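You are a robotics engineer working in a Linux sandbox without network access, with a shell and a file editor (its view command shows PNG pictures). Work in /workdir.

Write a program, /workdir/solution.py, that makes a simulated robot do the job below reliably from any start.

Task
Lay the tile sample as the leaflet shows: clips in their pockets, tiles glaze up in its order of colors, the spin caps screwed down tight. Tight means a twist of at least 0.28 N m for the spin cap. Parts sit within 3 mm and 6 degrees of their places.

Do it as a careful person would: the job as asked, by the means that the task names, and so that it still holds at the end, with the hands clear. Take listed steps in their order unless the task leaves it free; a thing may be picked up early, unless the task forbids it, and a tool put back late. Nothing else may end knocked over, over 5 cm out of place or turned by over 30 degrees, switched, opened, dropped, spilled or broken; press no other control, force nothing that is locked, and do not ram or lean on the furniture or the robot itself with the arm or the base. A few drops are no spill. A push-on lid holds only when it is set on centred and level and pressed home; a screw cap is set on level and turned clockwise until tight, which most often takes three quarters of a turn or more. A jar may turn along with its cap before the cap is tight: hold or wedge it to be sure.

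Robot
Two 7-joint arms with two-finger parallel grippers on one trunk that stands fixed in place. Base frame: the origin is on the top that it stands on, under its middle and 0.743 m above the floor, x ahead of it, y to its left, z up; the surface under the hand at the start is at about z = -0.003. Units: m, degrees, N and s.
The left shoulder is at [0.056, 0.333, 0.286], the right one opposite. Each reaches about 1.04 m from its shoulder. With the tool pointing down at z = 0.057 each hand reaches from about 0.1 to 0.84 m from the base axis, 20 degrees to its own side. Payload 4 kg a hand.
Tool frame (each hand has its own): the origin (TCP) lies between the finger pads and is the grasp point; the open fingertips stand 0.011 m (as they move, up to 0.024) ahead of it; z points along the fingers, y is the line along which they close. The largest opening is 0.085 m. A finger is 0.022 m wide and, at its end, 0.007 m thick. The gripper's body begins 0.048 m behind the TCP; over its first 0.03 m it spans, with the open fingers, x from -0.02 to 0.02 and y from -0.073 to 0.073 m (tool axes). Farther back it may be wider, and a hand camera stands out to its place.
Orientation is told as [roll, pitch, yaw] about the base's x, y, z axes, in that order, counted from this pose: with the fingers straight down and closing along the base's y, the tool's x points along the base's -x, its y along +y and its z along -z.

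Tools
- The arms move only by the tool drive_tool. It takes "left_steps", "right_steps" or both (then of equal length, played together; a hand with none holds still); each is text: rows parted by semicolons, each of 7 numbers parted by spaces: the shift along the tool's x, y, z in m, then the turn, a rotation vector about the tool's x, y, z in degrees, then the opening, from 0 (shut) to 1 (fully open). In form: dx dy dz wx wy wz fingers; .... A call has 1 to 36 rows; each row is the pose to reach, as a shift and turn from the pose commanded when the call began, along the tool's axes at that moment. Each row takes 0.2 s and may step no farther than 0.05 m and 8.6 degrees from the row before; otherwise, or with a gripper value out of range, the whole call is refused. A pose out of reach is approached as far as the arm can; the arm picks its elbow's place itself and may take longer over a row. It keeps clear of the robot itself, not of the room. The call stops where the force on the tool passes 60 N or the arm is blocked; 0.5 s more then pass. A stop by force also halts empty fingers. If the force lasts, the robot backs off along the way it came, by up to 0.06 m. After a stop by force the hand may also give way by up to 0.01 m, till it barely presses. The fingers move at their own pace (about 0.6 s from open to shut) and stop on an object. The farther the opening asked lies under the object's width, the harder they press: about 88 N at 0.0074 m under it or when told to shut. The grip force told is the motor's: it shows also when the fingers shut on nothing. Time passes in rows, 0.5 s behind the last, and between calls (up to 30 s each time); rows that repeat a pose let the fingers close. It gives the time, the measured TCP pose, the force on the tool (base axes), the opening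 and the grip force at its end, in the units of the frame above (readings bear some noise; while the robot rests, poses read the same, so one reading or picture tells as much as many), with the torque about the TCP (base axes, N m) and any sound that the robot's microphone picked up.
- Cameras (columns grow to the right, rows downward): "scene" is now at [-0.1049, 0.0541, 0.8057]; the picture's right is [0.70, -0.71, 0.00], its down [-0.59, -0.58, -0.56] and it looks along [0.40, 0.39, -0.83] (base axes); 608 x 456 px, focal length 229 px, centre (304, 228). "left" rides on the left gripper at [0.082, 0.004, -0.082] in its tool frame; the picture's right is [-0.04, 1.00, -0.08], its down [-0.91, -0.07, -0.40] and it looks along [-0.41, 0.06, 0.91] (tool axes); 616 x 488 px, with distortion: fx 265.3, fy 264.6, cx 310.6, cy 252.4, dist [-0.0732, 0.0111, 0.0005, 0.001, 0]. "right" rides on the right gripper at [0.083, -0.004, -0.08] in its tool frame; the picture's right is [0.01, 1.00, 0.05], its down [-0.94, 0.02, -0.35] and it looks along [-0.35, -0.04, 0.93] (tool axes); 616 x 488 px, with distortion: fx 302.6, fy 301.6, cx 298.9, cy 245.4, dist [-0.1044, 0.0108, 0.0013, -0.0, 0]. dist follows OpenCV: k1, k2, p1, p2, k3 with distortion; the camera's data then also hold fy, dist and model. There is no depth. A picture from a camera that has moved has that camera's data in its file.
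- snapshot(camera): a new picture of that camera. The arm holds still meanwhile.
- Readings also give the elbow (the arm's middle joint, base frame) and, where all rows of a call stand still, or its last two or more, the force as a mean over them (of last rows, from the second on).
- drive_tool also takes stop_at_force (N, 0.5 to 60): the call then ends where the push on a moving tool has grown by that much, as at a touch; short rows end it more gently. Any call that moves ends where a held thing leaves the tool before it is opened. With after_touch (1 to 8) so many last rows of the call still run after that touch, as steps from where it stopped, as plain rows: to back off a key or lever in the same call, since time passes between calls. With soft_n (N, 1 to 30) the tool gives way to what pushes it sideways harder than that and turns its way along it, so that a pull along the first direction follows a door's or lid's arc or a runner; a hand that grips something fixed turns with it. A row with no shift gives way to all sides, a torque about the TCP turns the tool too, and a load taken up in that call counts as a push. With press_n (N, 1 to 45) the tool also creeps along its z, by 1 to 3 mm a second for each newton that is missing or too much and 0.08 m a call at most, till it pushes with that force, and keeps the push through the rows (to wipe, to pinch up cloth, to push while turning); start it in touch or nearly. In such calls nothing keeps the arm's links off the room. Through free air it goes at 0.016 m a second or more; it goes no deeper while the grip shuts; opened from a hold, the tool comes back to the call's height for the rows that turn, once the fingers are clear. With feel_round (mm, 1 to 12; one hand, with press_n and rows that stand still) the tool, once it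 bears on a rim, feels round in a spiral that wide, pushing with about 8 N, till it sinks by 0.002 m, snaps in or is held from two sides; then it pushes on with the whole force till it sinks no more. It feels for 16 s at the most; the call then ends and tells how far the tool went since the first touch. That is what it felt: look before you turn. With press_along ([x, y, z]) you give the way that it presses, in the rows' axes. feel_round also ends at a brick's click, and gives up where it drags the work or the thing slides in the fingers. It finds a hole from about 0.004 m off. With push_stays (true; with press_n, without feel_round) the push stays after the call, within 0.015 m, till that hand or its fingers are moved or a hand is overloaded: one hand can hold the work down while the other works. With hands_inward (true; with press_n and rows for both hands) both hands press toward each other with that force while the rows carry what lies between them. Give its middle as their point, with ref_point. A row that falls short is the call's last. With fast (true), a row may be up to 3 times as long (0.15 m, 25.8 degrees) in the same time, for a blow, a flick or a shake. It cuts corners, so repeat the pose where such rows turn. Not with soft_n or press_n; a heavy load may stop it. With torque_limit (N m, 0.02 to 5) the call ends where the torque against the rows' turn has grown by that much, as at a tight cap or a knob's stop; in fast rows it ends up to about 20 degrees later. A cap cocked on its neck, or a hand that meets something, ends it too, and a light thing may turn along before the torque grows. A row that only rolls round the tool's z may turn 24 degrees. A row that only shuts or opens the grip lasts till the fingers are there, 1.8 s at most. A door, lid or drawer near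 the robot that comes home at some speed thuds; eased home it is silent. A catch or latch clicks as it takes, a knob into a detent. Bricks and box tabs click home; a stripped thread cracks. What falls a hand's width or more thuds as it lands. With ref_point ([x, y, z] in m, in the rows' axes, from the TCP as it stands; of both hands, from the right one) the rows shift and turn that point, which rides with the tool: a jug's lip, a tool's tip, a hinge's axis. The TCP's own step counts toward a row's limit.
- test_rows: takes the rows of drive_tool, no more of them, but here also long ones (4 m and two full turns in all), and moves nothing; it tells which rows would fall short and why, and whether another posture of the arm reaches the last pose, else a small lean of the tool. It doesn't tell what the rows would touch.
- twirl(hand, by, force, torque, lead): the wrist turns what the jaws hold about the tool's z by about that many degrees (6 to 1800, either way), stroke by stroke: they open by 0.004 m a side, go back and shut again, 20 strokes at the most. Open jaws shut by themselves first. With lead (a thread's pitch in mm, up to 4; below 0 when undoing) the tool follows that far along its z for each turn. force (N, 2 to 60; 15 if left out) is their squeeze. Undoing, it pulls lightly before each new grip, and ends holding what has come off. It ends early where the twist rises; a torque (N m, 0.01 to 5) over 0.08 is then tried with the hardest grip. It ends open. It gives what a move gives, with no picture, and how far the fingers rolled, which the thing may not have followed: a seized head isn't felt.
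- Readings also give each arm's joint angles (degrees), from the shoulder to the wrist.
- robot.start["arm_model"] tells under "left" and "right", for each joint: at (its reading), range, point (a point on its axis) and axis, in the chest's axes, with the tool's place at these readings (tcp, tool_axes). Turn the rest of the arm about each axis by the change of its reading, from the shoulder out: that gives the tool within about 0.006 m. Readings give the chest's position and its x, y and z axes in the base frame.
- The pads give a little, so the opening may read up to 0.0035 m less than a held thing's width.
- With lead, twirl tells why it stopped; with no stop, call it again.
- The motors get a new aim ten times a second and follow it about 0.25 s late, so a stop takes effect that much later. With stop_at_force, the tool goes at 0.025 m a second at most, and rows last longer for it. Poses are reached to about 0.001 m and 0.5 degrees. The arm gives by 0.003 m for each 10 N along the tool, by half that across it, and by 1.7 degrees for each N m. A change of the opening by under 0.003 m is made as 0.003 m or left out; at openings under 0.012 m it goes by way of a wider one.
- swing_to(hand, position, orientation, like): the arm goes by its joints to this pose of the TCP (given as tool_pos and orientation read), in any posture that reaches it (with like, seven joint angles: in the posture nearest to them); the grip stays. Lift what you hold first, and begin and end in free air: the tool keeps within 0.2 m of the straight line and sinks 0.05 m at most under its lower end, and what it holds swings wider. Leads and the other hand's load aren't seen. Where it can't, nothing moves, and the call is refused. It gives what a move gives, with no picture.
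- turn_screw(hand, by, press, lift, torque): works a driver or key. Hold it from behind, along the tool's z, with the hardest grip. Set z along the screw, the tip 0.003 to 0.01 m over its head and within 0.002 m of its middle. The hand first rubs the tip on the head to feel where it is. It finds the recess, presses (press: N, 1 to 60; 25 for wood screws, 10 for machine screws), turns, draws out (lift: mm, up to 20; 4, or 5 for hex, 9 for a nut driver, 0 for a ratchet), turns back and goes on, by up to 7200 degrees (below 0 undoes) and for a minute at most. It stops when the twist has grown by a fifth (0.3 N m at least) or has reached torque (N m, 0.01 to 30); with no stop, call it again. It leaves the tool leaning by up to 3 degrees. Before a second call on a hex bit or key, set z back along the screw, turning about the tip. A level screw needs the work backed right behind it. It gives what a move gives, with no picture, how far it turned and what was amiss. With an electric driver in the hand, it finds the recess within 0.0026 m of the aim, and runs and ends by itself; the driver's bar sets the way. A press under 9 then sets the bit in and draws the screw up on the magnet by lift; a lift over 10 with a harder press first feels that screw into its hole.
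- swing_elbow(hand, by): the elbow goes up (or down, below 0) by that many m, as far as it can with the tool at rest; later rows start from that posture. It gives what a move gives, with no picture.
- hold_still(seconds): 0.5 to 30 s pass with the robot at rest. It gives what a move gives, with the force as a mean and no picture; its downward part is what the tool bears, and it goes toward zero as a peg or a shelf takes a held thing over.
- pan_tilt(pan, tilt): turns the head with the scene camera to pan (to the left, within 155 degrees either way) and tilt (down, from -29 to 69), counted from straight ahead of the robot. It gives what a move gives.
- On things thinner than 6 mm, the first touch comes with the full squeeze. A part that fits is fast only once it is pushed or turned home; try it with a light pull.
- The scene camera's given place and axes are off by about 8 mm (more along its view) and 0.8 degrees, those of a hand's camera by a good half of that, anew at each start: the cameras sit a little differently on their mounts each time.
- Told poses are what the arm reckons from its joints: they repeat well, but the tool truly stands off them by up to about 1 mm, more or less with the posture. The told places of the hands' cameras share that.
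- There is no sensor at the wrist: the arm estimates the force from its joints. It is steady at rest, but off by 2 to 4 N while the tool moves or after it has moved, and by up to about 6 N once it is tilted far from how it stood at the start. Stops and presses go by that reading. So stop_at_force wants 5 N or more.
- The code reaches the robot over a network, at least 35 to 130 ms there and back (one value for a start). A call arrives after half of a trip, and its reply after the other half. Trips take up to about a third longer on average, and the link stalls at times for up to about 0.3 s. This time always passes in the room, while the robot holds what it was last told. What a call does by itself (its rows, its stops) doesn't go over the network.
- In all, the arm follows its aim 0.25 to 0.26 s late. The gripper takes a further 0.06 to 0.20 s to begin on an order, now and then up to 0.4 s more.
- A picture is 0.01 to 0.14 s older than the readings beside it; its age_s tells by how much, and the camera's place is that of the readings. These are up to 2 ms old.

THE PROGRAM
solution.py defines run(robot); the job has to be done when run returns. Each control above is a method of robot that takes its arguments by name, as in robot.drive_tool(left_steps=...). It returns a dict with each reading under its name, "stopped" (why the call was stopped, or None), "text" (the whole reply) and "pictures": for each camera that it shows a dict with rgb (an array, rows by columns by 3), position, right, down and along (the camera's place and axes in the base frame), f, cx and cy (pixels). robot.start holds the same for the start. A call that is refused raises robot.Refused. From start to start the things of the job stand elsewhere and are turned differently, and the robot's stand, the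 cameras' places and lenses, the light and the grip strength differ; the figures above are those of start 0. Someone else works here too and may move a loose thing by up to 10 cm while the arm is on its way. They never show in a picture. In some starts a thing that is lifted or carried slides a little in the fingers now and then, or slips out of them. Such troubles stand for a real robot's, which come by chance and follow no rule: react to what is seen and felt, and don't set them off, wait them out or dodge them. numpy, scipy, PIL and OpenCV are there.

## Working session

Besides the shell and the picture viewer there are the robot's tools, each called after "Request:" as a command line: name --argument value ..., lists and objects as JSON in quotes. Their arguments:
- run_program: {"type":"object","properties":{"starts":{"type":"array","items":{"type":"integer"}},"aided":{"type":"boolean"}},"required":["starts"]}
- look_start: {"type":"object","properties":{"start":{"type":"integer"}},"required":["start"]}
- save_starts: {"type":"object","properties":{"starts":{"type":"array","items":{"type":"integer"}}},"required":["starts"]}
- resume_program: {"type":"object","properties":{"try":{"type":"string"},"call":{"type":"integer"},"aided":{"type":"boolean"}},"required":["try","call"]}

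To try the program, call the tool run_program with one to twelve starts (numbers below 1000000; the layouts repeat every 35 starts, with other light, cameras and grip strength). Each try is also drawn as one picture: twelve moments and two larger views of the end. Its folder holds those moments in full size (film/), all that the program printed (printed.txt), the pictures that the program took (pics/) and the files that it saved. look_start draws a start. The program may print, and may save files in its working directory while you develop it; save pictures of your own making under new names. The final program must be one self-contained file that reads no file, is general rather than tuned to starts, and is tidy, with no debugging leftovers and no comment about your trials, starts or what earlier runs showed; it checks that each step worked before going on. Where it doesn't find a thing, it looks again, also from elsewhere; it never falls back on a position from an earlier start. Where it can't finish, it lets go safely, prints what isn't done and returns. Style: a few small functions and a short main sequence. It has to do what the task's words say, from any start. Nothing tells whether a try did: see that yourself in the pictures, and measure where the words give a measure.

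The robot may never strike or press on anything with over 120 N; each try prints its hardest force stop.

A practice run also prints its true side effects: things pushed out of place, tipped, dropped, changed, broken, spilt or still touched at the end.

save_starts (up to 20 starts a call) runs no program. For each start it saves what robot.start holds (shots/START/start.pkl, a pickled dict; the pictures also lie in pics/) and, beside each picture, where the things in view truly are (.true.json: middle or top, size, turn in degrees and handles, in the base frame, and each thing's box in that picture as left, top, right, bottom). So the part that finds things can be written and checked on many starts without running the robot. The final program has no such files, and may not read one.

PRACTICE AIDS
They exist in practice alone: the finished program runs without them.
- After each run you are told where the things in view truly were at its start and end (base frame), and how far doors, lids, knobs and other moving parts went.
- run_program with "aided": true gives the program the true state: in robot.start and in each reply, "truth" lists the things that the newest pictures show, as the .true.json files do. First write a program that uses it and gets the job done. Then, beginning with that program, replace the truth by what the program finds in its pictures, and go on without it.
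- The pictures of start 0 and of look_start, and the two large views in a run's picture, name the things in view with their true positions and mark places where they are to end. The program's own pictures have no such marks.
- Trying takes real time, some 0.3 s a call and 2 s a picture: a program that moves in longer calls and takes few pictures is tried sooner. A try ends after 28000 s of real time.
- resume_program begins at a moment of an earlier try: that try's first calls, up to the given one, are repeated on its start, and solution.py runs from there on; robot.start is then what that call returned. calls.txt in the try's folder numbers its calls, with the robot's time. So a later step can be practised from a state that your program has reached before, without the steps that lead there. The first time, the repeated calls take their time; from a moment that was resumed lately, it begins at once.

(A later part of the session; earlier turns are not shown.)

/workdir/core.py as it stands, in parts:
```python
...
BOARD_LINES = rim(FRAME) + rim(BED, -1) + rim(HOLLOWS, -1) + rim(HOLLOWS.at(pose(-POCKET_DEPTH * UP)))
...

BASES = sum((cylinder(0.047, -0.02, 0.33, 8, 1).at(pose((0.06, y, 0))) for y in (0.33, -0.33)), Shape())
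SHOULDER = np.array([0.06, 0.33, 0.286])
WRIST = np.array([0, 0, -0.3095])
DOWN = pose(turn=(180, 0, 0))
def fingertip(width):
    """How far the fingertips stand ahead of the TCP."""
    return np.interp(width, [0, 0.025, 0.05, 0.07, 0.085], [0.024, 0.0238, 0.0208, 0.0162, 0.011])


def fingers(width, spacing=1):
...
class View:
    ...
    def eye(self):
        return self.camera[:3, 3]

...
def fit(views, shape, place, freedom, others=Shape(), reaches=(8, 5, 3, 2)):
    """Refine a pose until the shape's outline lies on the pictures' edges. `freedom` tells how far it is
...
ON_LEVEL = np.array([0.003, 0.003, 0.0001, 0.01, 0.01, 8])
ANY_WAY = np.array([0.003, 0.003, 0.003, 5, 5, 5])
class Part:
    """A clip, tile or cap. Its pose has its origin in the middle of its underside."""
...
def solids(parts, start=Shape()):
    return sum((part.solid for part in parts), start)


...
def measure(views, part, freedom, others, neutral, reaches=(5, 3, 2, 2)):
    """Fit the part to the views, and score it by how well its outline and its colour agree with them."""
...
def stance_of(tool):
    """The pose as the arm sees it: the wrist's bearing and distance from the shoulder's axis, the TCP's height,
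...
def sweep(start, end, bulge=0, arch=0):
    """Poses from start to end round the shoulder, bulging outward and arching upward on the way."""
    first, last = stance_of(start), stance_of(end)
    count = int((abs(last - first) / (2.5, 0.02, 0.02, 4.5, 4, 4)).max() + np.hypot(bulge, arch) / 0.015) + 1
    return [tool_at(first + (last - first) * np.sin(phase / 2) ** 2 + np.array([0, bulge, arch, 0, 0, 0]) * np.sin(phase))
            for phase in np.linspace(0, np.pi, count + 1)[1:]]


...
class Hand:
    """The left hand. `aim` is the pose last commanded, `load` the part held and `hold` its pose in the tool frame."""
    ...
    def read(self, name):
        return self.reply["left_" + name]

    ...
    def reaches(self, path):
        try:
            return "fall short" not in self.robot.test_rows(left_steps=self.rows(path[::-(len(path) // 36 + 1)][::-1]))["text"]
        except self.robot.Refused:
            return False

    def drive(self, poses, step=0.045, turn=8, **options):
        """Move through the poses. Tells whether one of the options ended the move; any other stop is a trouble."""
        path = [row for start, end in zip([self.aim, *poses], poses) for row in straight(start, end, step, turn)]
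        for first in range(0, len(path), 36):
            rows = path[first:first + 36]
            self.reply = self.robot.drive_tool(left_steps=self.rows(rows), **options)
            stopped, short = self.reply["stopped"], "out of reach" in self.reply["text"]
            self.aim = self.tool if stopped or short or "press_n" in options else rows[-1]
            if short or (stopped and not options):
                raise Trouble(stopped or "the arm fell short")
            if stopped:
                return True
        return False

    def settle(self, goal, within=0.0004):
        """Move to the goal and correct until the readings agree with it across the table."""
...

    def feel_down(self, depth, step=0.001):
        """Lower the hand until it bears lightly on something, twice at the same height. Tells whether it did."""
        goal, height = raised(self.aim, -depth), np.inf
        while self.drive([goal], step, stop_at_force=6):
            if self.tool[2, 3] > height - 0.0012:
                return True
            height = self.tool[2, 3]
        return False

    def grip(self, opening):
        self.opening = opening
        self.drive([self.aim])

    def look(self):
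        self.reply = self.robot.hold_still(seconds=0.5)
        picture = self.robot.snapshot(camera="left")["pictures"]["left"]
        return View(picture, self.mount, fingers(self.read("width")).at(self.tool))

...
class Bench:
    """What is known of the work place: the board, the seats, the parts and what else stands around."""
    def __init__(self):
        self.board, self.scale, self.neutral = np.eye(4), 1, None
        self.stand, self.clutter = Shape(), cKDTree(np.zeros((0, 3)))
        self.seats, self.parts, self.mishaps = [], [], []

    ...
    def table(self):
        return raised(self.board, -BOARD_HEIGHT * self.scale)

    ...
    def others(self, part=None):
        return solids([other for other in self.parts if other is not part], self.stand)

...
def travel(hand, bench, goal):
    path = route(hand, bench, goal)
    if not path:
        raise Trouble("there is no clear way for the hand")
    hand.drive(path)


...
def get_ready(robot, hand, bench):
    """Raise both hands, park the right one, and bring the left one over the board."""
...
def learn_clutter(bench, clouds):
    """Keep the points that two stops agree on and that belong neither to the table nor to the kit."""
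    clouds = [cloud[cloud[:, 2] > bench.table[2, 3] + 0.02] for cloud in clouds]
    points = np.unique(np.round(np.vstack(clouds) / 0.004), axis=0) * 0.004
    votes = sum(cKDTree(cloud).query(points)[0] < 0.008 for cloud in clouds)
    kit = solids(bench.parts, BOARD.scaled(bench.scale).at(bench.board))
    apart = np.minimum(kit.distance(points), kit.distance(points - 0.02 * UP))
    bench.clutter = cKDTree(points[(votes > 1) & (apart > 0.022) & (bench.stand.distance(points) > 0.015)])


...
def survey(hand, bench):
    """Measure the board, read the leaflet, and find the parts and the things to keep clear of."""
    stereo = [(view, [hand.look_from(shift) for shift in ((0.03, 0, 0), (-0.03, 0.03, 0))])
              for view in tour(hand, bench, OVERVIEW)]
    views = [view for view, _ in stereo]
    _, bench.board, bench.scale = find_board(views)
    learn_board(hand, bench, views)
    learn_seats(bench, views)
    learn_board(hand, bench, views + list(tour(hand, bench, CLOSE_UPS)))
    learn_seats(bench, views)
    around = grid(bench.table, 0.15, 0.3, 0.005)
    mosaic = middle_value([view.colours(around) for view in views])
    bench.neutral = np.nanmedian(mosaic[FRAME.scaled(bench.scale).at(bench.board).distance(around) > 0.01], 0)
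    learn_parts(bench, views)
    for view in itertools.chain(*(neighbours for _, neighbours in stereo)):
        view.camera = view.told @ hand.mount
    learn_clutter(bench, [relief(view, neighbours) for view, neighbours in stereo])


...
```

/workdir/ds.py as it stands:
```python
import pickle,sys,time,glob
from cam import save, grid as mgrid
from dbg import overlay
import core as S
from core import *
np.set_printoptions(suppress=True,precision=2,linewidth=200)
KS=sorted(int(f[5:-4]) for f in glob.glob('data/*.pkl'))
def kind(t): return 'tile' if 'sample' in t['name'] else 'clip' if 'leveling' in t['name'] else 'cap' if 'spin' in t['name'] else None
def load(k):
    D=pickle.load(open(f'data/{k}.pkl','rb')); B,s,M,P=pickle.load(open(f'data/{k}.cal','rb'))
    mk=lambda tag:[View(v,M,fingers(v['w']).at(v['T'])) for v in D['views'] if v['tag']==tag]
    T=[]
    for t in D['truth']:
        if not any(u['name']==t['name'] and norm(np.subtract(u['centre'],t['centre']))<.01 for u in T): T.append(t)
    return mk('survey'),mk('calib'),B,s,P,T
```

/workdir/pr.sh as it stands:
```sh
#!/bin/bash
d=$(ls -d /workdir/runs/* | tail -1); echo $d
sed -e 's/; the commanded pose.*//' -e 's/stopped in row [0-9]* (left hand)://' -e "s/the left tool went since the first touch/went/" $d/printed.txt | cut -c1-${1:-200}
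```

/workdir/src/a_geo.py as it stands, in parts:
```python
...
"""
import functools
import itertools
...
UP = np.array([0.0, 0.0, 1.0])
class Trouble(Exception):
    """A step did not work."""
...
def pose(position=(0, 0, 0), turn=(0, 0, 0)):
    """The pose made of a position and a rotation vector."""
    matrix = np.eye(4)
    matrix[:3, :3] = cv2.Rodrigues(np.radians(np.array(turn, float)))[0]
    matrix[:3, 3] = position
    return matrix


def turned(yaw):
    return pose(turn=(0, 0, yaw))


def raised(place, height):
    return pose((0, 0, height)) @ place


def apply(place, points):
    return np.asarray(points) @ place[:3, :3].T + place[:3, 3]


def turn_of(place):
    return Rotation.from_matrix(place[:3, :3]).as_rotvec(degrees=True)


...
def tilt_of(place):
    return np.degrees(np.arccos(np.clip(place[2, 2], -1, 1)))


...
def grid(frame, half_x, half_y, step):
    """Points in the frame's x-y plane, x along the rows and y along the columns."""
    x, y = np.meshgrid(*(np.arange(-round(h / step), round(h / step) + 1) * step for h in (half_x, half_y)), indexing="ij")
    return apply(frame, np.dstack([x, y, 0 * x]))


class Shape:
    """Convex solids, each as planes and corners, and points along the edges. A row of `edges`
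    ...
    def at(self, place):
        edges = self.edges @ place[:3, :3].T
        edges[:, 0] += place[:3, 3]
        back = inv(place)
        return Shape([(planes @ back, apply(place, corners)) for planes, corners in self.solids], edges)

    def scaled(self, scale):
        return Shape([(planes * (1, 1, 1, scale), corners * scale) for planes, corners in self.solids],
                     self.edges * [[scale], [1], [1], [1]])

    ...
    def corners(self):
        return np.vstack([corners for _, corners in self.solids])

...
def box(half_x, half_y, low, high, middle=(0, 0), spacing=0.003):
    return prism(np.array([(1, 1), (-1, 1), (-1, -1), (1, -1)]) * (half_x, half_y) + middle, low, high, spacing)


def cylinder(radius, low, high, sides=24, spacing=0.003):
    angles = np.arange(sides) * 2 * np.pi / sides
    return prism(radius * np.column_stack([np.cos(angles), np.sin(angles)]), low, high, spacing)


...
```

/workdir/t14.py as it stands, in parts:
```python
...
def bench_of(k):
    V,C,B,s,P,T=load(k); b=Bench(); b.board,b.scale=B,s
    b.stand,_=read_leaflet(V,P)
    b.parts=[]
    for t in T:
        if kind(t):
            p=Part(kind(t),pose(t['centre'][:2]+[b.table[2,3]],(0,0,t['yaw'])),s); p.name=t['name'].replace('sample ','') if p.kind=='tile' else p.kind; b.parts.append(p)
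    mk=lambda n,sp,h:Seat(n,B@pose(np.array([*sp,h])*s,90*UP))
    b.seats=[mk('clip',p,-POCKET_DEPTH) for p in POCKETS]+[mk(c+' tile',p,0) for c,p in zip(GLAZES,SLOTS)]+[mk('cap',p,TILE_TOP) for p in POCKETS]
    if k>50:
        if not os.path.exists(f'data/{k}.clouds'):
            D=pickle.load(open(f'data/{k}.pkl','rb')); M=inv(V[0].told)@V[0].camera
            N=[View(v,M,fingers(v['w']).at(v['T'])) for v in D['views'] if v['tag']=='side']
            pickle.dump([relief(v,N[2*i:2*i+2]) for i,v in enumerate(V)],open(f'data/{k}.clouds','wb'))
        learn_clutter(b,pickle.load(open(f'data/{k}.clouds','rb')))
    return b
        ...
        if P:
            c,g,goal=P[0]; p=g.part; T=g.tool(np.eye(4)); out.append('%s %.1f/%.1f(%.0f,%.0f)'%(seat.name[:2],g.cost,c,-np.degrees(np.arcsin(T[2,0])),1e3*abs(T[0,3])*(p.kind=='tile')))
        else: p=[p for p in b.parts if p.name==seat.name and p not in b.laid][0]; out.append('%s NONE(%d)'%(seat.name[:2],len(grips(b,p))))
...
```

View /workdir/v/a.png

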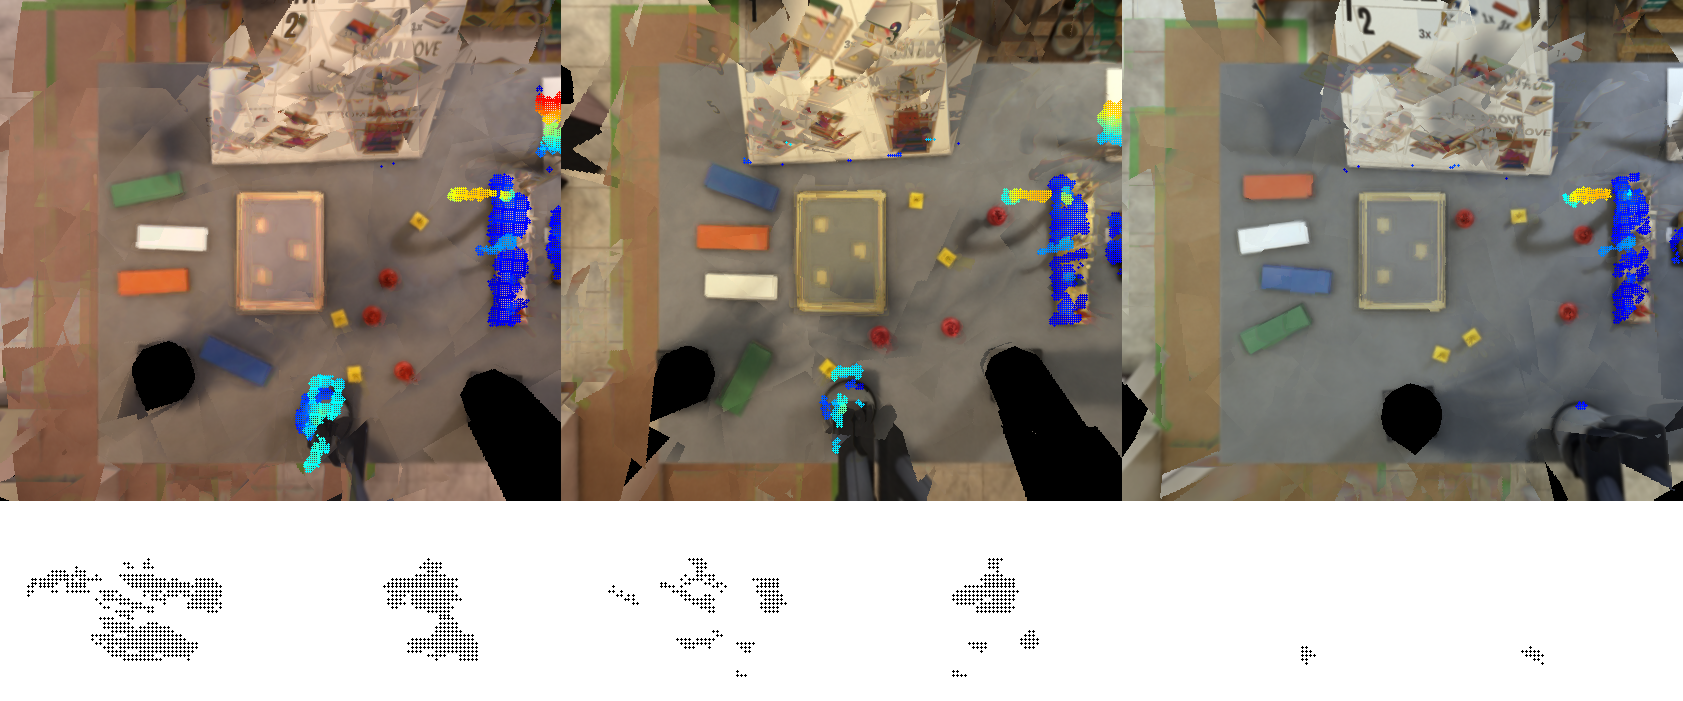

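```bash
cd /workdir && cat > ed.py <<'E'
def sub(f,a,b):
    import glob
    f=glob.glob(f'/workdir/src/{f}*')[0] if len(f)==1 else f
    s=open(f).read(); assert s.count(a)==1,(f,s.count(a),a); open(f,'w').write(s.replace(a,b))
def cut(f,a,z,b):
    "replace from a up to (not including) z"
    import glob
    f=glob.glob(f'/workdir/src/{f}*')[0] if len(f)==1 else f
    s=open(f).read(); assert s.count(a)==1,(f,s.count(a),a); i=s.index(a); j=s.index(z,i+len(a)) if z else len(s); open(f,'w').write(s[:i]+b+s[j:])
E
python - <<'E'
from ed import *
sub('b','''BASES = sum((cylinder(0.047, -0.02, 0.33, 8, 1).at(pose((0.06, y, 0))) for y in (0.33, -0.33)), Shape())
''','''MAST = cylinder(0.05, -0.02, 0.055, 8, 1) + box(0.088, 0.026, 0.075, 0.11, (-0.012, 0), 1) + box(0.03, 0.02, 0, 0.4, (-0.012, 0), 1)
BASES = sum((cylinder(0.047, -0.02, 0.33, 8, 1).at(pose((0.06, y, 0))) for y in (0.33, -0.33)), MAST)
''')
sub('g',"(bench.stand.distance(points) > 0.015)","((bench.stand + BASES).distance(points) > 0.025)")
sub('g',"self.board, self.scale, self.neutral = np.eye(4), 1, None","self.board, self.scale, self.neutral, self.extent = np.eye(4), 1, None, None")
sub('g',"    for view in itertools.chain(","    bench.extent = Delaunay(solids(bench.parts, bench.stand + BASES).corners()[:, :2])\n    for view in itertools.chain(")
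cut('f','    def feel_down(','    def grip(','''    def feel(self, goal, step=0.001, force=6):
        """Move toward the goal until the hand bears on something, twice at the same spot. Tells whether it did."""
        spot = np.inf
        while self.drive([goal], step, stop_at_force=force):
            if norm(self.tool[:3, 3] - spot) < 0.003:
                return True
            spot = self.tool[:3, 3]
        return False

    def press(self, force, **options):
        """Press straight down, and give the height at which the hand ends."""
        self.drive([self.aim] * 3, press_n=force, press_along=list(-self.aim[2, :3]), **options)
        return self.tool[2, 3]

    def bringing(self, place):
        """The tool pose that has the load at that place."""
        return place @ inv(self.hold)

''')
sub('f','''            if short or (stopped and not options):''','''            if stopped or short: log('   !', stopped, self.reply['text'][:150] if short else '') #D
            noise(self.reply) #D
            if short or (stopped and not options):''')
E
cat > src/h_plan.py <<'E'
# ---------------------------------------------------------------- choosing grips

STROKE = 120
BACK = pose(-0.07 * UP)
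Plan = collections.namedtuple("Plan", "cost grip goal final")


class Grip:
    """A way to take a part: `hold` is the part's pose in the tool frame."""

    def __init__(self, part, hold, width, cost):
        self.part, self.hold, self.width, self.cost = part, hold, width, cost
        self.opening = width + (0.006 if part.kind == "tile" else 0.013)

    def tool(self, place):
        return place @ inv(self.hold)


def cheapest(plans, count=None):
    return sorted((plan for plan in plans if plan.cost < np.inf), key=lambda plan: plan.cost)[:count]


def alike_turns(part):
    """The turns about its axis that leave the part as it is."""
    return [turned(yaw) for yaw in range(0, 360, 15 if part.kind == "cap" else 180)]


def pinches(part, place, scale):
    """Where the part can be pinched: a frame at the height of the fingertips' lowest corner with y along
    the closing line, the part's width there, and a cost."""
    spots = {"clip": [(0, 0.018, 0, 0.0025, 0), (0, 0.018, 90, 0.0114, 3)], "cap": [(0, 0.01, 0, 0.0272, 0)],
             "tile": [(x, 0.0055, 0, 0.05, (x / 0.03) ** 2) for x in np.linspace(-0.04, 0.04, 9)]}[part.kind]
    return [(place @ turn @ pose((x, 0, z * scale), yaw * UP), width * scale, cost)
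            for turn in alike_turns(part) for x, z, yaw, width, cost in spots]


def grips(part, place, scale):
    for (frame, width, cost), pitch in itertools.product(pinches(part, place, scale), range(-60, 41, 5)):
        rise = 0.011 * (np.cos(np.radians(pitch)) + abs(np.sin(np.radians(pitch))))
        tool = frame @ pose(rise * UP, (0, pitch, 0)) @ DOWN @ pose((0.011 - fingertip(width)) * UP)
        yield Grip(part, inv(tool) @ place, width, cost)


def strain(tool):
    """How awkward the pose is for the arm."""
    _, distance, _, facing, *lean = stance_of(tool)
    if not 0.25 < distance < 0.69 or abs(facing) > 135:
        return np.inf
    return (np.interp(distance, (0.25, 0.28, 0.6, 0.69), (1, 0, 0, 2)) + np.interp(abs(facing), (0, 85, 135), (0, 0.1, 4))
            + (norm(lean) / 25) ** 2)


def effort(bench, grip, tools):
    """The cost of having the hand at these poses: strain, nearness to things, and what went wrong there before."""
    cost = max(strain(tool) for tool in tools)
    if cost == np.inf:
        return cost
    slack = min(bench.slack(tool, grip.opening, grip.part) for tool in tools)
    repeats = sum(abs(tools[0] - tool)[:3, 3].max() < 0.01 and abs(tools[0] - tool).max() < 0.25 for tool in bench.mishaps)
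    return cost + 8 * (1 - slack) ** 2 + 2 * repeats if slack > 0.1 else np.inf


def taking(grip, place):
    """The poses that the hand passes to take the part from that place, from the lowest up."""
    return [grip.tool(place), grip.tool(place) @ pose(-0.03 * UP), grip.tool(place) @ BACK]


def putting(grip, goal, final):
    """The poses that the hand passes to bring the part to the goal, from the lowest up."""
    if final and grip.part.kind == "cap":
        return [grip.tool(raised(goal, z) @ turned(-a)) for z, a in ((0, STROKE), (0, STROKE / 2), (0, 0), (0.06, 0))]
    return [grip.tool(raised(goal, z)) for z in (0.008 if final else 0, 0.03, 0.06)]


def plans_to_seat(bench, seat, choices):
    known = {}
    for grip in choices:
        for goal in seat.place @ np.array(alike_turns(grip.part)):
            key = np.int32(np.round(grip.tool(goal) * 1000)).tobytes()
            if key not in known:
                known[key] = effort(bench, grip, putting(grip, goal, True))
            yield Plan(grip.cost + 1.5 * known[key], grip, goal, True)


def free_spots(bench, part):
    """A few clear places on the table among the kit, handy for the arm and near the part."""
    points = grid(bench.table, 0.3, 0.4, 0.02).reshape(-1, 3)
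    points = points[bench.extent.find_simplex(points[:, :2]) >= 0]
    room = np.min([bench.room(points + z * UP, part) for z in (0.005, 0.04, 0.1, 0.16)], 0)
    distance = norm((points - SHOULDER)[:, :2], axis=1)
    cost = np.interp(distance, (0.1, 0.3, 0.55, 0.8), (3, 0, 0, 3)) + norm(points - part.place[:3, 3], axis=1) - 30 * room
    spots = []
    for point in points[cost.argsort()]:
        if len(spots) < 6 and all(norm(point - spot) > 0.06 for spot in spots):
            spots.append(point)
    return spots


def plans_to_table(bench, part, choices):
    for spot, yaw in itertools.product(free_spots(bench, part), range(0, 360, 20)):
        goal = pose(spot, yaw * UP)
        room = bench.room(apply(goal, part.skin), part).min()
        for grip in choices if room > 0.008 else ():
            cost = effort(bench, grip, putting(grip, goal, False)) + 0.02 / room + norm(spot - part.place[:3, 3])
            yield Plan(grip.cost + cost, grip, goal, False)


def plans_by_way_of_table(bench, seat, part, choices):
    """Ways to set the part down where a grip that suits the seat can take it; the cost covers both moves."""
    onward = cheapest(plans_to_seat(bench, seat, grips(part, seat.place, bench.scale)), 1 if part.kind == "cap" else 6)
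    for plan in cheapest(plans_to_table(bench, part, choices), 80):
        costs = [later.cost + effort(bench, later.grip, taking(later.grip, plan.goal @ turn)[:1])
                 for later in onward for turn in alike_turns(part)[::2]]
        yield plan._replace(cost=plan.cost + min(costs, default=np.inf) + 2)


def plans(bench, seat):
    """Ways to get a part to the seat, the best first."""
    found, options = [], {}
    for part in bench.parts:
        if part.name == seat.name and part not in bench.laid:
            choices = list(grips(part, part.place, bench.scale))
            for grip in choices:
                grip.cost += effort(bench, grip, taking(grip, part.place))
            options[part] = cheapest(choices)
            found += plans_to_seat(bench, seat, options[part])
    for part, choices in options.items():
        if choices and all(plan.cost > choices[0].cost + 3 for plan in found):
            found += plans_by_way_of_table(bench, seat, part, choices[:3])
    return cheapest(found)


def choose(hand, bench, seat):
    """The best plan whose poses the arm reaches."""
    for plan in plans(bench, seat)[:60]:
        take, put = taking(plan.grip, plan.grip.part.place), putting(plan.grip, plan.goal, plan.final)
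        if hand.reaches(sweep(hand.aim, take[-1], 0, 0.1) + take[::-1]) and hand.reaches(sweep(hand.aim, put[-1], 0, 0.1) + put[::-1]):
            log('PLAN', seat.name, 'final' if plan.final else 'STAGE', round(plan.grip.cost, 1), round(plan.cost, 1), 'hold', d6(DOWN @ plan.grip.hold), 'take', stance_of(take[0]) * (1, 1e3, 1e3, 1, 1, 1), 'put', stance_of(put[0]) * (1, 1e3, 1e3, 1, 1, 1), hand.reply['clock']) #D
            return plan
        log('unreachable', round(plan.cost, 1)) #D
    raise Trouble(f"no {seat.name} is to be found or reached")


E
cat > src/i_skills.py <<'E'
# ---------------------------------------------------------------- handling the parts

def confirm(views, bench, part):
    """Measure a loose part from close by, and make sure that it is still there."""
    old = part.place #D
    on_table = tilt_of(part.place) < 0.5 and abs(part.place[2, 3] - bench.table[2, 3]) < 0.001
    freedom = (ON_LEVEL if on_table else ANY_WAY / 2) * (1, 1, 1, 1, 1, part.kind != "cap")
    seen = measure(views, Part(part.kind, part.place, bench.scale), freedom, bench.others(part), bench.neutral, (10, 6, 3, 2))
    log('  seen', seen.name, round(seen.score, 2), d6(inv(old) @ seen.place)) #D
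    if seen.score < 0.6:
        raise Trouble(f"the {part.name} is not where it was")
    part.place = seen.place


def pick(hand, bench, grip):
    part, hand.opening = grip.part, grip.opening
    travel(hand, bench, grip.tool(part.place) @ BACK)
    confirm([hand.look()], bench, part)
    hand.settle(grip.tool(part.place) @ pose(-0.035 * UP))
    confirm([hand.look()], bench, part)
    goal = grip.tool(part.place)
    hand.settle(goal @ pose(-0.033 * UP))
    if hand.feel(goal, 0.004, 8):
        raise Trouble(f"the fingers met something beside the {part.name}")
    hand.settle(goal)
    hand.grip(grip.width - 0.01)
    log('  gripped', hand.read('width'), round(grip.width, 4), d6(inv(goal) @ hand.tool), hand.read('force')) #D
    if abs(hand.read("width") - grip.width) > 0.002:
        raise Trouble(f"the {part.name} is not in the fingers")
    error = inv(hand.tool) @ goal
    hand.load, hand.hold = part, pose(error[:3, 3] * (1, 0, 1), turn_of(error) * (0, 1, 0)) @ grip.hold
    hand.drive([raised(goal, 0.005), goal @ BACK], 0.012)
    check_load(hand, bench, hand.look())


def check_load(hand, bench, view):
    """See how the part sits in the fingers."""
    part = hand.load
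    for freedom in ((0.004, 0.0003, 0.004, 0.3, 8, 0.3), (0.0015, 0.0003, 0.0005, 0.2, 1, 0.3)):
        place, share = fit([view], part.shape.at(hand.hold), hand.tool, np.array(freedom), bench.others(part), (12, 8, 5, 3, 2))
        log('  held', round(share, 2), d6(inv(hand.tool) @ place)) #D
    if share < 0.5:
        raise Trouble(f"the {part.name} has slipped")
    hand.hold = inv(hand.tool) @ place @ hand.hold
    part.place = hand.tool @ hand.hold


def board_shift(view, bench):
    """How the board appears moved in this view, as the arm's small errors change with its posture."""
    freedom = np.array([0.001, 0.001, 0.001, 0.2, 0.2, 0.2])
    board, share = fit([view], BOARD_LINES.scaled(bench.scale), bench.board, freedom, bench.others())
    log('  board', round(share, 2), d6(inv(bench.board) @ board)) #D
    if share < 0.6:
        raise Trouble("the board is not where it was")
    return board @ inv(bench.board)


def take_aim(hand, bench, goal):
    """Look at the load and the board together, and give the goal as it appears from here."""
    view = hand.look()
    check_load(hand, bench, view)
    return board_shift(view, bench) @ goal


def release(hand):
    """Open the fingers a little and lift them off."""
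    hand.load = None
    hand.grip(max(hand.read("width") + 0.005, 0.013))
    hand.drive([raised(hand.aim, 0.055)], 0.012)


def look_at_seat(hand, bench, part, goal):
    """The part's pose in the frame of its goal, as a picture from above shows it."""
    part.place, view = goal, hand.look()
    goal = board_shift(view, bench) @ goal
    seen = measure([view], Part(part.kind, goal, bench.scale), ANY_WAY / 1.5, bench.others(part), bench.neutral, (8, 5, 3, 2))
    log('  AFTER', seen.name, round(seen.score, 2), d6(inv(goal) @ seen.place)) #D
    if seen.score < 0.5:
        raise Trouble(f"the {part.name} is not in its seat")
    return inv(goal) @ seen.place


def set_down(hand, bench, goal):
    part = hand.load
    travel(hand, bench, hand.bringing(raised(goal, 0.06)))
    hand.feel(hand.bringing(raised(goal, 0.006)), 0.005, 8) or hand.feel(hand.bringing(raised(goal, -0.01)))
    release(hand)
    part.place = goal


def seat_clip(hand, bench, goal):
    """Touch the pocket's rim with the clip's foot, then press it in until it stands lower than that."""
    def height(place, **options):
        hand.drive([raised(hand.aim, 0.003), hand.bringing(raised(place, 0.007))])
        hand.settle(hand.bringing(raised(place, 0.0045)))
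        z = hand.press(8, **options)
        log('  press', options, d6(inv(goal) @ hand.tool @ hand.hold), hand.read('force')) #D
        return z

    clip = hand.load
    hand.drive([hand.bringing(raised(goal, 0.01))], 0.012)
    aim = take_aim(hand, bench, goal)
    on_rim = height(aim @ pose((0.004, 0.004, 0)))
    if not any(on_rim - height(aim, **options) > 0.0013 for options in ({}, {"feel_round": 2}, {"feel_round": 4})):
        raise Trouble("the clip does not sink into its pocket")
    release(hand)
    look_at_seat(hand, bench, clip, goal)


def lay_tile(hand, bench, goal):
    """Lower the tile askew between the clips' blades, square it, and let it down."""
    tile = hand.load
    clips = solids([part for part in bench.laid if part.kind == "clip"])
    way = max((-1, 1), key=lambda sign: clips.distance(apply(raised(goal, 0.02) @ turned(6 * sign), tile.skin)).min())
    hand.drive([hand.bringing(raised(goal, z) @ turned(way * yaw)) for z, yaw in ((0.06, 6), (0.016, 6), (0.014, 1.5))], 0.01)
    aim = take_aim(hand, bench, goal)
    hand.settle(hand.bringing(raised(aim, 0.013)))
    log('  square', d6(inv(aim) @ hand.tool @ hand.hold)) #D
    hand.feel(hand.bringing(raised(aim, -0.004)))
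    log('  touch', d6(inv(aim) @ hand.tool @ hand.hold), hand.read('force')) #D
    release(hand)
    look_at_seat(hand, bench, tile, goal)


def screw_cap(hand, bench, goal):
    cap, width = hand.load, hand.read("width")
    hand.drive([hand.bringing(raised(goal, 0.042 * bench.scale))], 0.012)
    aim = take_aim(hand, bench, goal)
    hand.settle(hand.bringing(raised(aim, 0.038 * bench.scale)))
    hand.feel(hand.bringing(raised(aim, 0.005)), 0.002)
    height = (inv(aim) @ hand.tool @ hand.hold)[2, 3]
    log('  touch', d6(inv(aim) @ hand.tool @ hand.hold), hand.read('force')) #D
    for _ in range(22):
        turns = np.arange(0, STROKE + 1, 3 if height < 0.003 else 8)[1:]
        stopped = hand.drive([hand.bringing(raised(aim, max(height - 0.004 * a / 360, 0)) @ turned(-a)) for a in turns], turn=8.5, torque_limit=0.5)
        height = max(height - 0.004 * STROKE / 360, 0)
        t0, f0 = hand.read('ft_torque')[2], hand.read('force')
        hand.reply = hand.robot.hold_still(seconds=0.5); t1 = hand.read('ft_torque')[2]
        hand.load = None
        hand.grip(width + 0.008); t2 = hand.read('ft_torque')[2]
        view = hand.look(); t3 = hand.read('ft_torque')[2]
        place, share = fit([view], cap.shape, raised(aim, height), np.array([0.0005, 0.0005, 0.003, 0.5, 0.5, 0]), bench.others(cap))
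        log('  stroke', stopped, round(height * 1e3, 1), t0, t1, t2, t3, f0, round(share, 2), d6(inv(aim) @ place)[:3])
        if stopped and t1 - t3 > 0.4:
            break
        hand.drive([hand.bringing(raised(aim, height) @ turned(a)) for a in np.linspace(turn_of(inv(aim) @ hand.aim @ hand.hold)[2], 0, 17)[1:]])
        hand.grip(width - 0.01)
    hand.drive([raised(hand.aim, 0.055)], 0.012)
    look_at_seat(hand, bench, cap, goal)


def fill(hand, bench, seat):
    plan = choose(hand, bench, seat)
    pick(hand, bench, plan.grip)
    if not plan.final:
        return set_down(hand, bench, plan.goal)
    part = plan.grip.part
    travel(hand, bench, hand.bringing(raised(plan.goal, 0.06)))
    {"clip": seat_clip, "tile": lay_tile, "cap": screw_cap}[part.kind](hand, bench, plan.goal)
    seat.part, seat.done = part, True


def run(robot):
    hand, bench = Hand(robot), Bench()
    if RESUME: hand, bench = restore(robot) #D
    else: #D
        get_ready(robot, hand, bench)
        survey(hand, bench)
    for seat in bench.seats:
        while not seat.done:
            checkpoint(hand, bench) #D
            fill(hand, bench, seat)


E
cat > src/z_debug.py <<'E'
import pickle, time, glob, copy
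np.set_printoptions(suppress=True, precision=1, linewidth=200)
RESUME = False
def d6(T): return np.r_[T[:3, 3] * 1000, turn_of(T)]
def log(*a): print(*[round(float(x), 4) if isinstance(x, (float, np.floating)) else '[' + ' '.join('%.1f' % v for v in x) + ']' if isinstance(x, np.ndarray) else x for x in a])
def noise(r):
    for l in r['text'].split('\n'):
        if any(w in l for w in ('sound', 'heard', 'thud', 'click', 'crack')): print('   ~', l[:200])
def checkpoint(hand, bench):
    h = copy.copy(hand); h.robot = None; h.reply = {k: v for k, v in hand.reply.items() if k != 'pictures'}
    pickle.dump(freeze((h, bench)), open('cp_%.2f.pkl' % hand.reply['clock'], 'wb'))
def freeze(x, memo=None):
    memo = {} if memo is None else memo
    if type(x).__name__ in ('Hand', 'Bench', 'Part', 'Seat', 'Shape', 'Grip'):
        if id(x) not in memo:
            memo[id(x)] = d = {'@': type(x).__name__}; d.update({k: freeze(v, memo) for k, v in vars(x).items()})
        return memo[id(x)]
    return type(x)(freeze(v, memo) for v in x) if type(x) in (list, tuple) else x
def thaw(x, memo=None):
    memo = {} if memo is None else memo
    if type(x) is dict and '@' in x:
        if id(x) not in memo:
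            memo[id(x)] = o = object.__new__(globals()[x['@']]); vars(o).update({k: thaw(v, memo) for k, v in x.items() if k != '@'})
        return memo[id(x)]
    return type(x)(thaw(v, memo) for v in x) if type(x) in (list, tuple) else x
def restore(robot):
    import base64, zlib
    hand, bench = thaw(pickle.loads(zlib.decompress(base64.b64decode(RESUME)))); hand.robot, hand.reply = robot, robot.start
    return hand, bench
E
sed -i 's/^import functools/import collections\nimport functools/' src/a_geo.py
cat > mk.sh <<'E'
#!/bin/bash
# mk.sh [checkpoint.pkl] [extra.py]
cd /workdir; cat src/*.py > core.py; cp core.py solution.py
[ -n "$1" ] && python -c "
import base64,zlib;print('RESUME=%r'%base64.b64encode(zlib.compress(open('$1','rb').read())))" >> solution.py
[ -n "$2" ] && cat $2 >> solution.py
python -m pyflakes core.py 2>/dev/null | grep -v imported; python -c "import core"
E
chmod +x mk.sh; ./mk.sh
python - <<'E'
from ed import *
sub('t14.py',"c,g,goal=P[0]; p=g.part","c,g,goal,fin=P[0]; out+=[] if fin else ['STAGE']; p=g.part")
sub('t14.py',"    if k>50:","    b.extent = Delaunay(solids(b.parts, b.stand + BASES).corners()[:, :2])\n    if k>50:")
E
python t14.py 0 3 21 33 54 59
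```

```text
0 cl 0.2/0.3(-5,0) cl 1.0/2.6(25,0) cl 5.2/9.0(30,0) gr 0.0/0.2(0,0) wh 0.3/0.7(10,2) or 3.0/5.4(25,4) bl 1.1/4.0(25,6) ca 0.0/0.1(-0,0) ca 0.4/1.4(15,0) ca 0.6/1.9(20,0) 16s 0
3 cl 1.3/2.4(20,0) cl 1.7/4.0(30,0) cl 5.4/9.9(35,0) gr 0.0/0.2(-0,0) wh 0.1/0.2(0,0) or 0.4/1.7(15,2) bl 5.7/9.9(40,36) ca 0.0/0.1(-0,0) ca 0.0/0.2(5,0) ca 0.4/1.3(15,0) 19s 0
21 cl 0.0/0.2(-0,0) cl 0.1/0.3(5,0) STAGE cl 0.6/5.2(-20,0) gr 0.1/0.2(0,0) wh 0.1/0.2(-0,0) or 0.4/1.3(15,2) bl 1.4/4.6(25,4) ca 0.0/0.1(0,0) ca 0.3/0.6(10,0) ca 1.6/3.9(30,0) 16s 0
33 cl 0.0/0.2(-0,0) cl 0.2/0.6(10,0) cl 3.7/4.3(15,0) gr 0.1/0.3(5,1) wh 0.1/0.3(0,0) or 0.3/1.7(10,12) bl 2.9/6.6(30,35) ca 0.0/0.1(-0,0) ca 0.1/0.3(5,0) ca 2.1/4.4(30,0) 16s 0Traceback (most recent call last):
  File "/workdir/t14.py", line 27, in <module>
    else: p=[p for p in b.parts if p.name==seat.name and p not in b.laid][0]; out.append('%s NONE(%d)'%(seat.name[:2],len(grips(b,p))))
                                                                                                                          ~~~~~^^^^^
TypeError: grips() missing 1 required positional argument: 'scale'
```

Request:
run_program --starts '[32]' --aided true

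```text
start 32: the program crashed; ended at 327 s after 268 calls; force stops 0; side effects: none; picture: runs/020_start32/film.png
truly, at the start (base frame, m): green sample tile middle [0.26, 0.582, 0.002], turned 111.0 degrees; white sample tile middle [0.441, 0.568, 0.002], turned 92.0 degrees; orange sample tile middle [0.539, 0.549, 0.002], turned -94.0 degrees; blue sample tile middle [0.353, 0.532, 0.002], turned -101.0 degrees; leveling clip middle [0.435, 0.078, 0.019], turned 178.0 degrees; leveling clip middle [0.177, 0.259, 0.019], turned -24.0 degrees; leveling clip middle [0.204, 0.195, 0.019], turned 29.0 degrees; spin cap middle [0.385, -0.045, 0.01], turned 128.0 degrees; spin cap middle [0.44, 0.186, 0.01], turned 142.0 degrees; spin cap middle [0.236, -0.001, 0.01], turned -170.0 degrees; gooseneck spout middle [0.461, -0.093, 0.105], turned 175.0 degrees; soap pump middle [0.355, -0.116, 0.042], turned -165.0 degrees; blue valve cartridge middle [0.291, -0.131, 0.036], turned -95.0 degrees; red valve cartridge middle [0.232, -0.125, 0.036], turned -95.0 degrees; tile leaflet middle [0.629, 0.195, 0.125], turned -98.0 degrees
truly, at the end (base frame, m): green sample tile middle [0.26, 0.582, 0.002], turned 111.0 degrees; white sample tile middle [0.441, 0.568, 0.002], turned 92.0 degrees; orange sample tile middle [0.539, 0.549, 0.002], turned -94.0 degrees; blue sample tile middle [0.353, 0.532, 0.002], turned -101.0 degrees; leveling clip middle [0.443, 0.349, 0.03], turned -96.0 degrees; leveling clip middle [0.125, 0.271, 0.019], turned -24.0 degrees; leveling clip middle [0.386, 0.279, 0.03], turned -95.0 degrees; spin cap middle [0.385, -0.045, 0.01], turned 128.0 degrees; spin cap middle [0.44, 0.186, 0.01], turned 142.0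 degrees; spin cap middle [0.236, -0.001, 0.01], turned -170.0 degrees; red valve cartridge middle [0.232, -0.125, 0.036], turned -95.0 degrees; spout ring middle [0.195, -0.664, 0.008], turned -95.0 degrees; blue valve cartridge middle [0.291, -0.131, 0.036], turned -95.0 degrees; trim bell middle [0.285, -0.673, 0.015], turned -95.0 degrees; soap pump middle [0.355, -0.116, 0.042], turned -165.0 degrees; trim bell middle [0.374, -0.682, 0.015], turned -95.0 degrees
ap 0.92 [386.0 -45.7 -3.3 0.0 -0.0 54.6]
PLAN clip final 0.0 0.2 hold [0.0 -0.0 -40.8 -0.0 0.0 0.0] take [-33.8 452.1 37.5 32.0 0.0 -0.0] put [2.8 383.6 57.1 81.7 -0.0 -0.0] 170.8
  seen clip 0.96 [-1.1 0.0 0.0 -0.0 0.0 -0.1]
  seen clip 0.96 [-0.1 -0.1 0.0 0.0 -0.0 0.1]
  gripped 0.0028 0.0023 [0.2 -0.0 -0.0 0.3 -0.1 0.3] [-1.6, 0.7, -0.3]
  held 1.0 [0.3 -0.0 -0.2 0.0 -0.4 0.0]
  held 1.0 [-0.0 -0.1 -0.0 0.0 -0.0 0.0]
  held 1.0 [0.8 -0.1 -1.9 0.1 0.6 -0.0]
  held 1.0 [0.1 -0.1 -0.1 0.0 0.1 -0.0]
  board 0.98 [-0.4 0.1 0.0 -0.0 -0.1 -0.0]
  press {} [3.8 3.9 1.9 -0.1 0.0 -0.2] [-4.0, -0.1, 12.1]
  press {} [-0.5 0.2 -0.6 -0.1 0.1 -0.2] [-3.0, -0.9, 12.9]
  board 1.0 [-0.2 -0.2 0.2 0.0 -0.0 -0.0]
  AFTER clip 0.93 [-0.5 -0.1 0.2 0.1 -1.7 -0.2]
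PLAN clip final 1.6 2.7 hold [10.6 -0.0 -42.0 -0.0 -20.0 0.0] take [-18.7 253.7 39.9 47.7 -14.8 13.5] put [-26.9 354.0 59.4 -68.6 18.6 7.3] 245.4
  seen clip 0.97 [-1.0 -0.3 -0.0 0.0 -0.0 -1.3]
  seen clip 0.96 [-0.2 0.2 -0.0 -0.0 -0.0 1.2]
  gripped 0.0028 0.0023 [-0.0 -0.0 0.1 0.2 -0.1 0.2] [-1.1, -0.4, -0.4]
  held 1.0 [0.9 -0.0 0.3 0.0 -0.9 0.0]
  held 1.0 [0.5 0.0 0.1 0.0 -0.2 0.0]
  held 0.97 [0.7 -0.2 -1.3 0.2 -0.2 -0.0]
  held 0.97 [0.1 -0.3 -0.2 0.1 -0.1 -0.0]
  board 0.92 [0.3 -0.2 0.1 0.0 -0.0 0.0]
  press {} [4.1 4.7 1.9 0.1 0.3 0.3] [-2.0, 0.9, 10.3]
  press {} [0.4 1.3 2.1 0.4 0.2 0.1] [-0.7, 1.4, 10.0]
  press {'feel_round': 2} [-0.7 0.8 -1.1 0.2 1.1 1.3] [1.7, 6.0, 5.3]
  board 1.0 [0.2 -0.1 0.1 0.0 -0.0 0.0]
  AFTER clip 0.96 [-0.4 0.2 0.4 -0.2 -2.2 1.2]
PLAN clip final 1.3 2.9 hold [13.3 -0.0 -41.4 39.0 -0.0 -175.7] take [-27.7 272.1 40.0 3.7 -1.6 24.9] put [29.0 338.9 59.4 55.5 -20.6 14.1] 315.4
  seen clip 0.96 [0.8 -0.0 -0.0 0.0 0.0 0.7]
  seen clip 0.09 [2.0 -4.0 0.0 0.0 0.0 -7.5]
Traceback (most recent call last):
  File "solution.py", line 1192, in run
    fill(hand, bench, seat)
    ~~~~^^^^^^^^^^^^^^^^^^^
  File "solution.py", line 1174, in fill
    pick(hand, bench, plan.grip)
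    ~~~~^^^^^^^^^^^^^^^^^^^^^^^^
  File "solution.py", line 1040, in pick
    confirm([hand.look()], bench, part)
    ~~~~~~~^^^^^^^^^^^^^^^^^^^^^^^^^^^^
  File "solution.py", line 1031, in confirm
    raise Trouble(f"the {part.name} is not where it was")
<run_path>.Trouble: the clip is not where it was
```

```bash
cd /workdir; ./pr.sh 190
```

```text
/workdir/runs/020_start32
scene 0.9162 [0.4 0.3 0.0]
calibrated 1.0 [389.8 316.8 10.6 0.0 -0.0 -5.5] 0.9325
['green', 'white', 'orange', 'blue']
calibrated 0.9997 [389.9 316.6 10.4 0.0 -0.0 -5.5] 0.9322
['green', 'white', 'orange', 'blue']
 part white tile 1.0 [441.1 568.5 -3.3 0.0 -0.0 91.9]
 part orange tile 1.0 [539.2 548.8 -3.3 0.0 -0.0 85.9]
 part blue tile 0.99 [353.8 532.0 -3.4 -0.0 0.0 79.4]
 part green tile 0.98 [259.8 582.1 -3.4 -0.0 -0.0 110.8]
 part clip 0.93 [203.9 195.2 -3.2 -0.0 0.0 29.1]
 part clip 0.92 [176.5 259.0 -3.2 0.0 0.0 156.0]
 part clip 0.9 [435.6 78.3 -3.3 0.0 -0.0 -1.8]
 part cap 0.94 [236.5 -1.8 -3.3 0.0 -0.0 28.8]
 part cap 0.94 [441.2 186.5 -3.3 0.0 0.0 24.0]
 part cap 0.92 [386.0 -45.7 -3.3 0.0 -0.0 54.6]
PLAN clip final 0.0 0.2 hold [0.0 -0.0 -40.8 -0.0 0.0 0.0] take [-33.8 452.1 37.5 32.0 0.0 -0.0] put [2.8 383.6 57.1 81.7 -0.0 -0.0] 170.8
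  seen clip 0.96 [-1.1 0.0 0.0 -0.0 0.0 -0.1]
  seen clip 0.96 [-0.1 -0.1 0.0 0.0 -0.0 0.1]
  gripped 0.0028 0.0023 [0.2 -0.0 -0.0 0.3 -0.1 0.3] [-1.6, 0.7, -0.3]
  held 1.0 [0.3 -0.0 -0.2 0.0 -0.4 0.0]
  held 1.0 [-0.0 -0.1 -0.0 0.0 -0.0 0.0]
  held 1.0 [0.8 -0.1 -1.9 0.1 0.6 -0.0]
  held 1.0 [0.1 -0.1 -0.1 0.0 0.1 -0.0]
  board 0.98 [-0.4 0.1 0.0 -0.0 -0.1 -0.0]
  press {} [3.8 3.9 1.9 -0.1 0.0 -0.2] [-4.0, -0.1, 12.1]
  press {} [-0.5 0.2 -0.6 -0.1 0.1 -0.2] [-3.0, -0.9, 12.9]
  board 1.0 [-0.2 -0.2 0.2 0.0 -0.0 -0.0]
  AFTER clip 0.93 [-0.5 -0.1 0.2 0.1 -1.7 -0.2]
PLAN clip final 1.6 2.7 hold [10.6 -0.0 -42.0 -0.0 -20.0 0.0] take [-18.7 253.7 39.9 47.7 -14.8 13.5] put [-26.9 354.0 59.4 -68.6 18.6 7.3] 245.4
  seen clip 0.97 [-1.0 -0.3 -0.0 0.0 -0.0 -1.3]
  seen clip 0.96 [-0.2 0.2 -0.0 -0.0 -0.0 1.2]
  gripped 0.0028 0.0023 [-0.0 -0.0 0.1 0.2 -0.1 0.2] [-1.1, -0.4, -0.4]
  held 1.0 [0.9 -0.0 0.3 0.0 -0.9 0.0]
  held 1.0 [0.5 0.0 0.1 0.0 -0.2 0.0]
  held 0.97 [0.7 -0.2 -1.3 0.2 -0.2 -0.0]
  held 0.97 [0.1 -0.3 -0.2 0.1 -0.1 -0.0]
  board 0.92 [0.3 -0.2 0.1 0.0 -0.0 0.0]
  press {} [4.1 4.7 1.9 0.1 0.3 0.3] [-2.0, 0.9, 10.3]
  press {} [0.4 1.3 2.1 0.4 0.2 0.1] [-0.7, 1.4, 10.0]
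  press {'feel_round': 2} [-0.7 0.8 -1.1 0.2 1.1 1.3] [1.7, 6.0, 5.3]
  board 1.0 [0.2 -0.1 0.1 0.0 -0.0 0.0]
  AFTER clip 0.96 [-0.4 0.2 0.4 -0.2 -2.2 1.2]
PLAN clip final 1.3 2.9 hold [13.3 -0.0 -41.4 39.0 -0.0 -175.7] take [-27.7 272.1 40.0 3.7 -1.6 24.9] put [29.0 338.9 59.4 55.5 -20.6 14.1] 315.4
  seen clip 0.96 [0.8 -0.0 -0.0 0.0 0.0 0.7]
  seen clip 0.09 [2.0 -4.0 0.0 0.0 0.0 -7.5]
Traceback (most recent call last):
  File "solution.py", line 1192, in run
    fill(hand, bench, seat)
    ~~~~^^^^^^^^^^^^^^^^^^^
  File "solution.py", line 1174, in fill
    pick(hand, bench, plan.grip)
    ~~~~^^^^^^^^^^^^^^^^^^^^^^^^
  File "solution.py", line 1040, in pick
    confirm([hand.look()], bench, part)
    ~~~~~~~^^^^^^^^^^^^^^^^^^^^^^^^^^^^
  File "solution.py", line 1031, in confirm
    raise Trouble(f"the {part.name} is not where it was")
<run_path>.Trouble: the clip is not where it was
```

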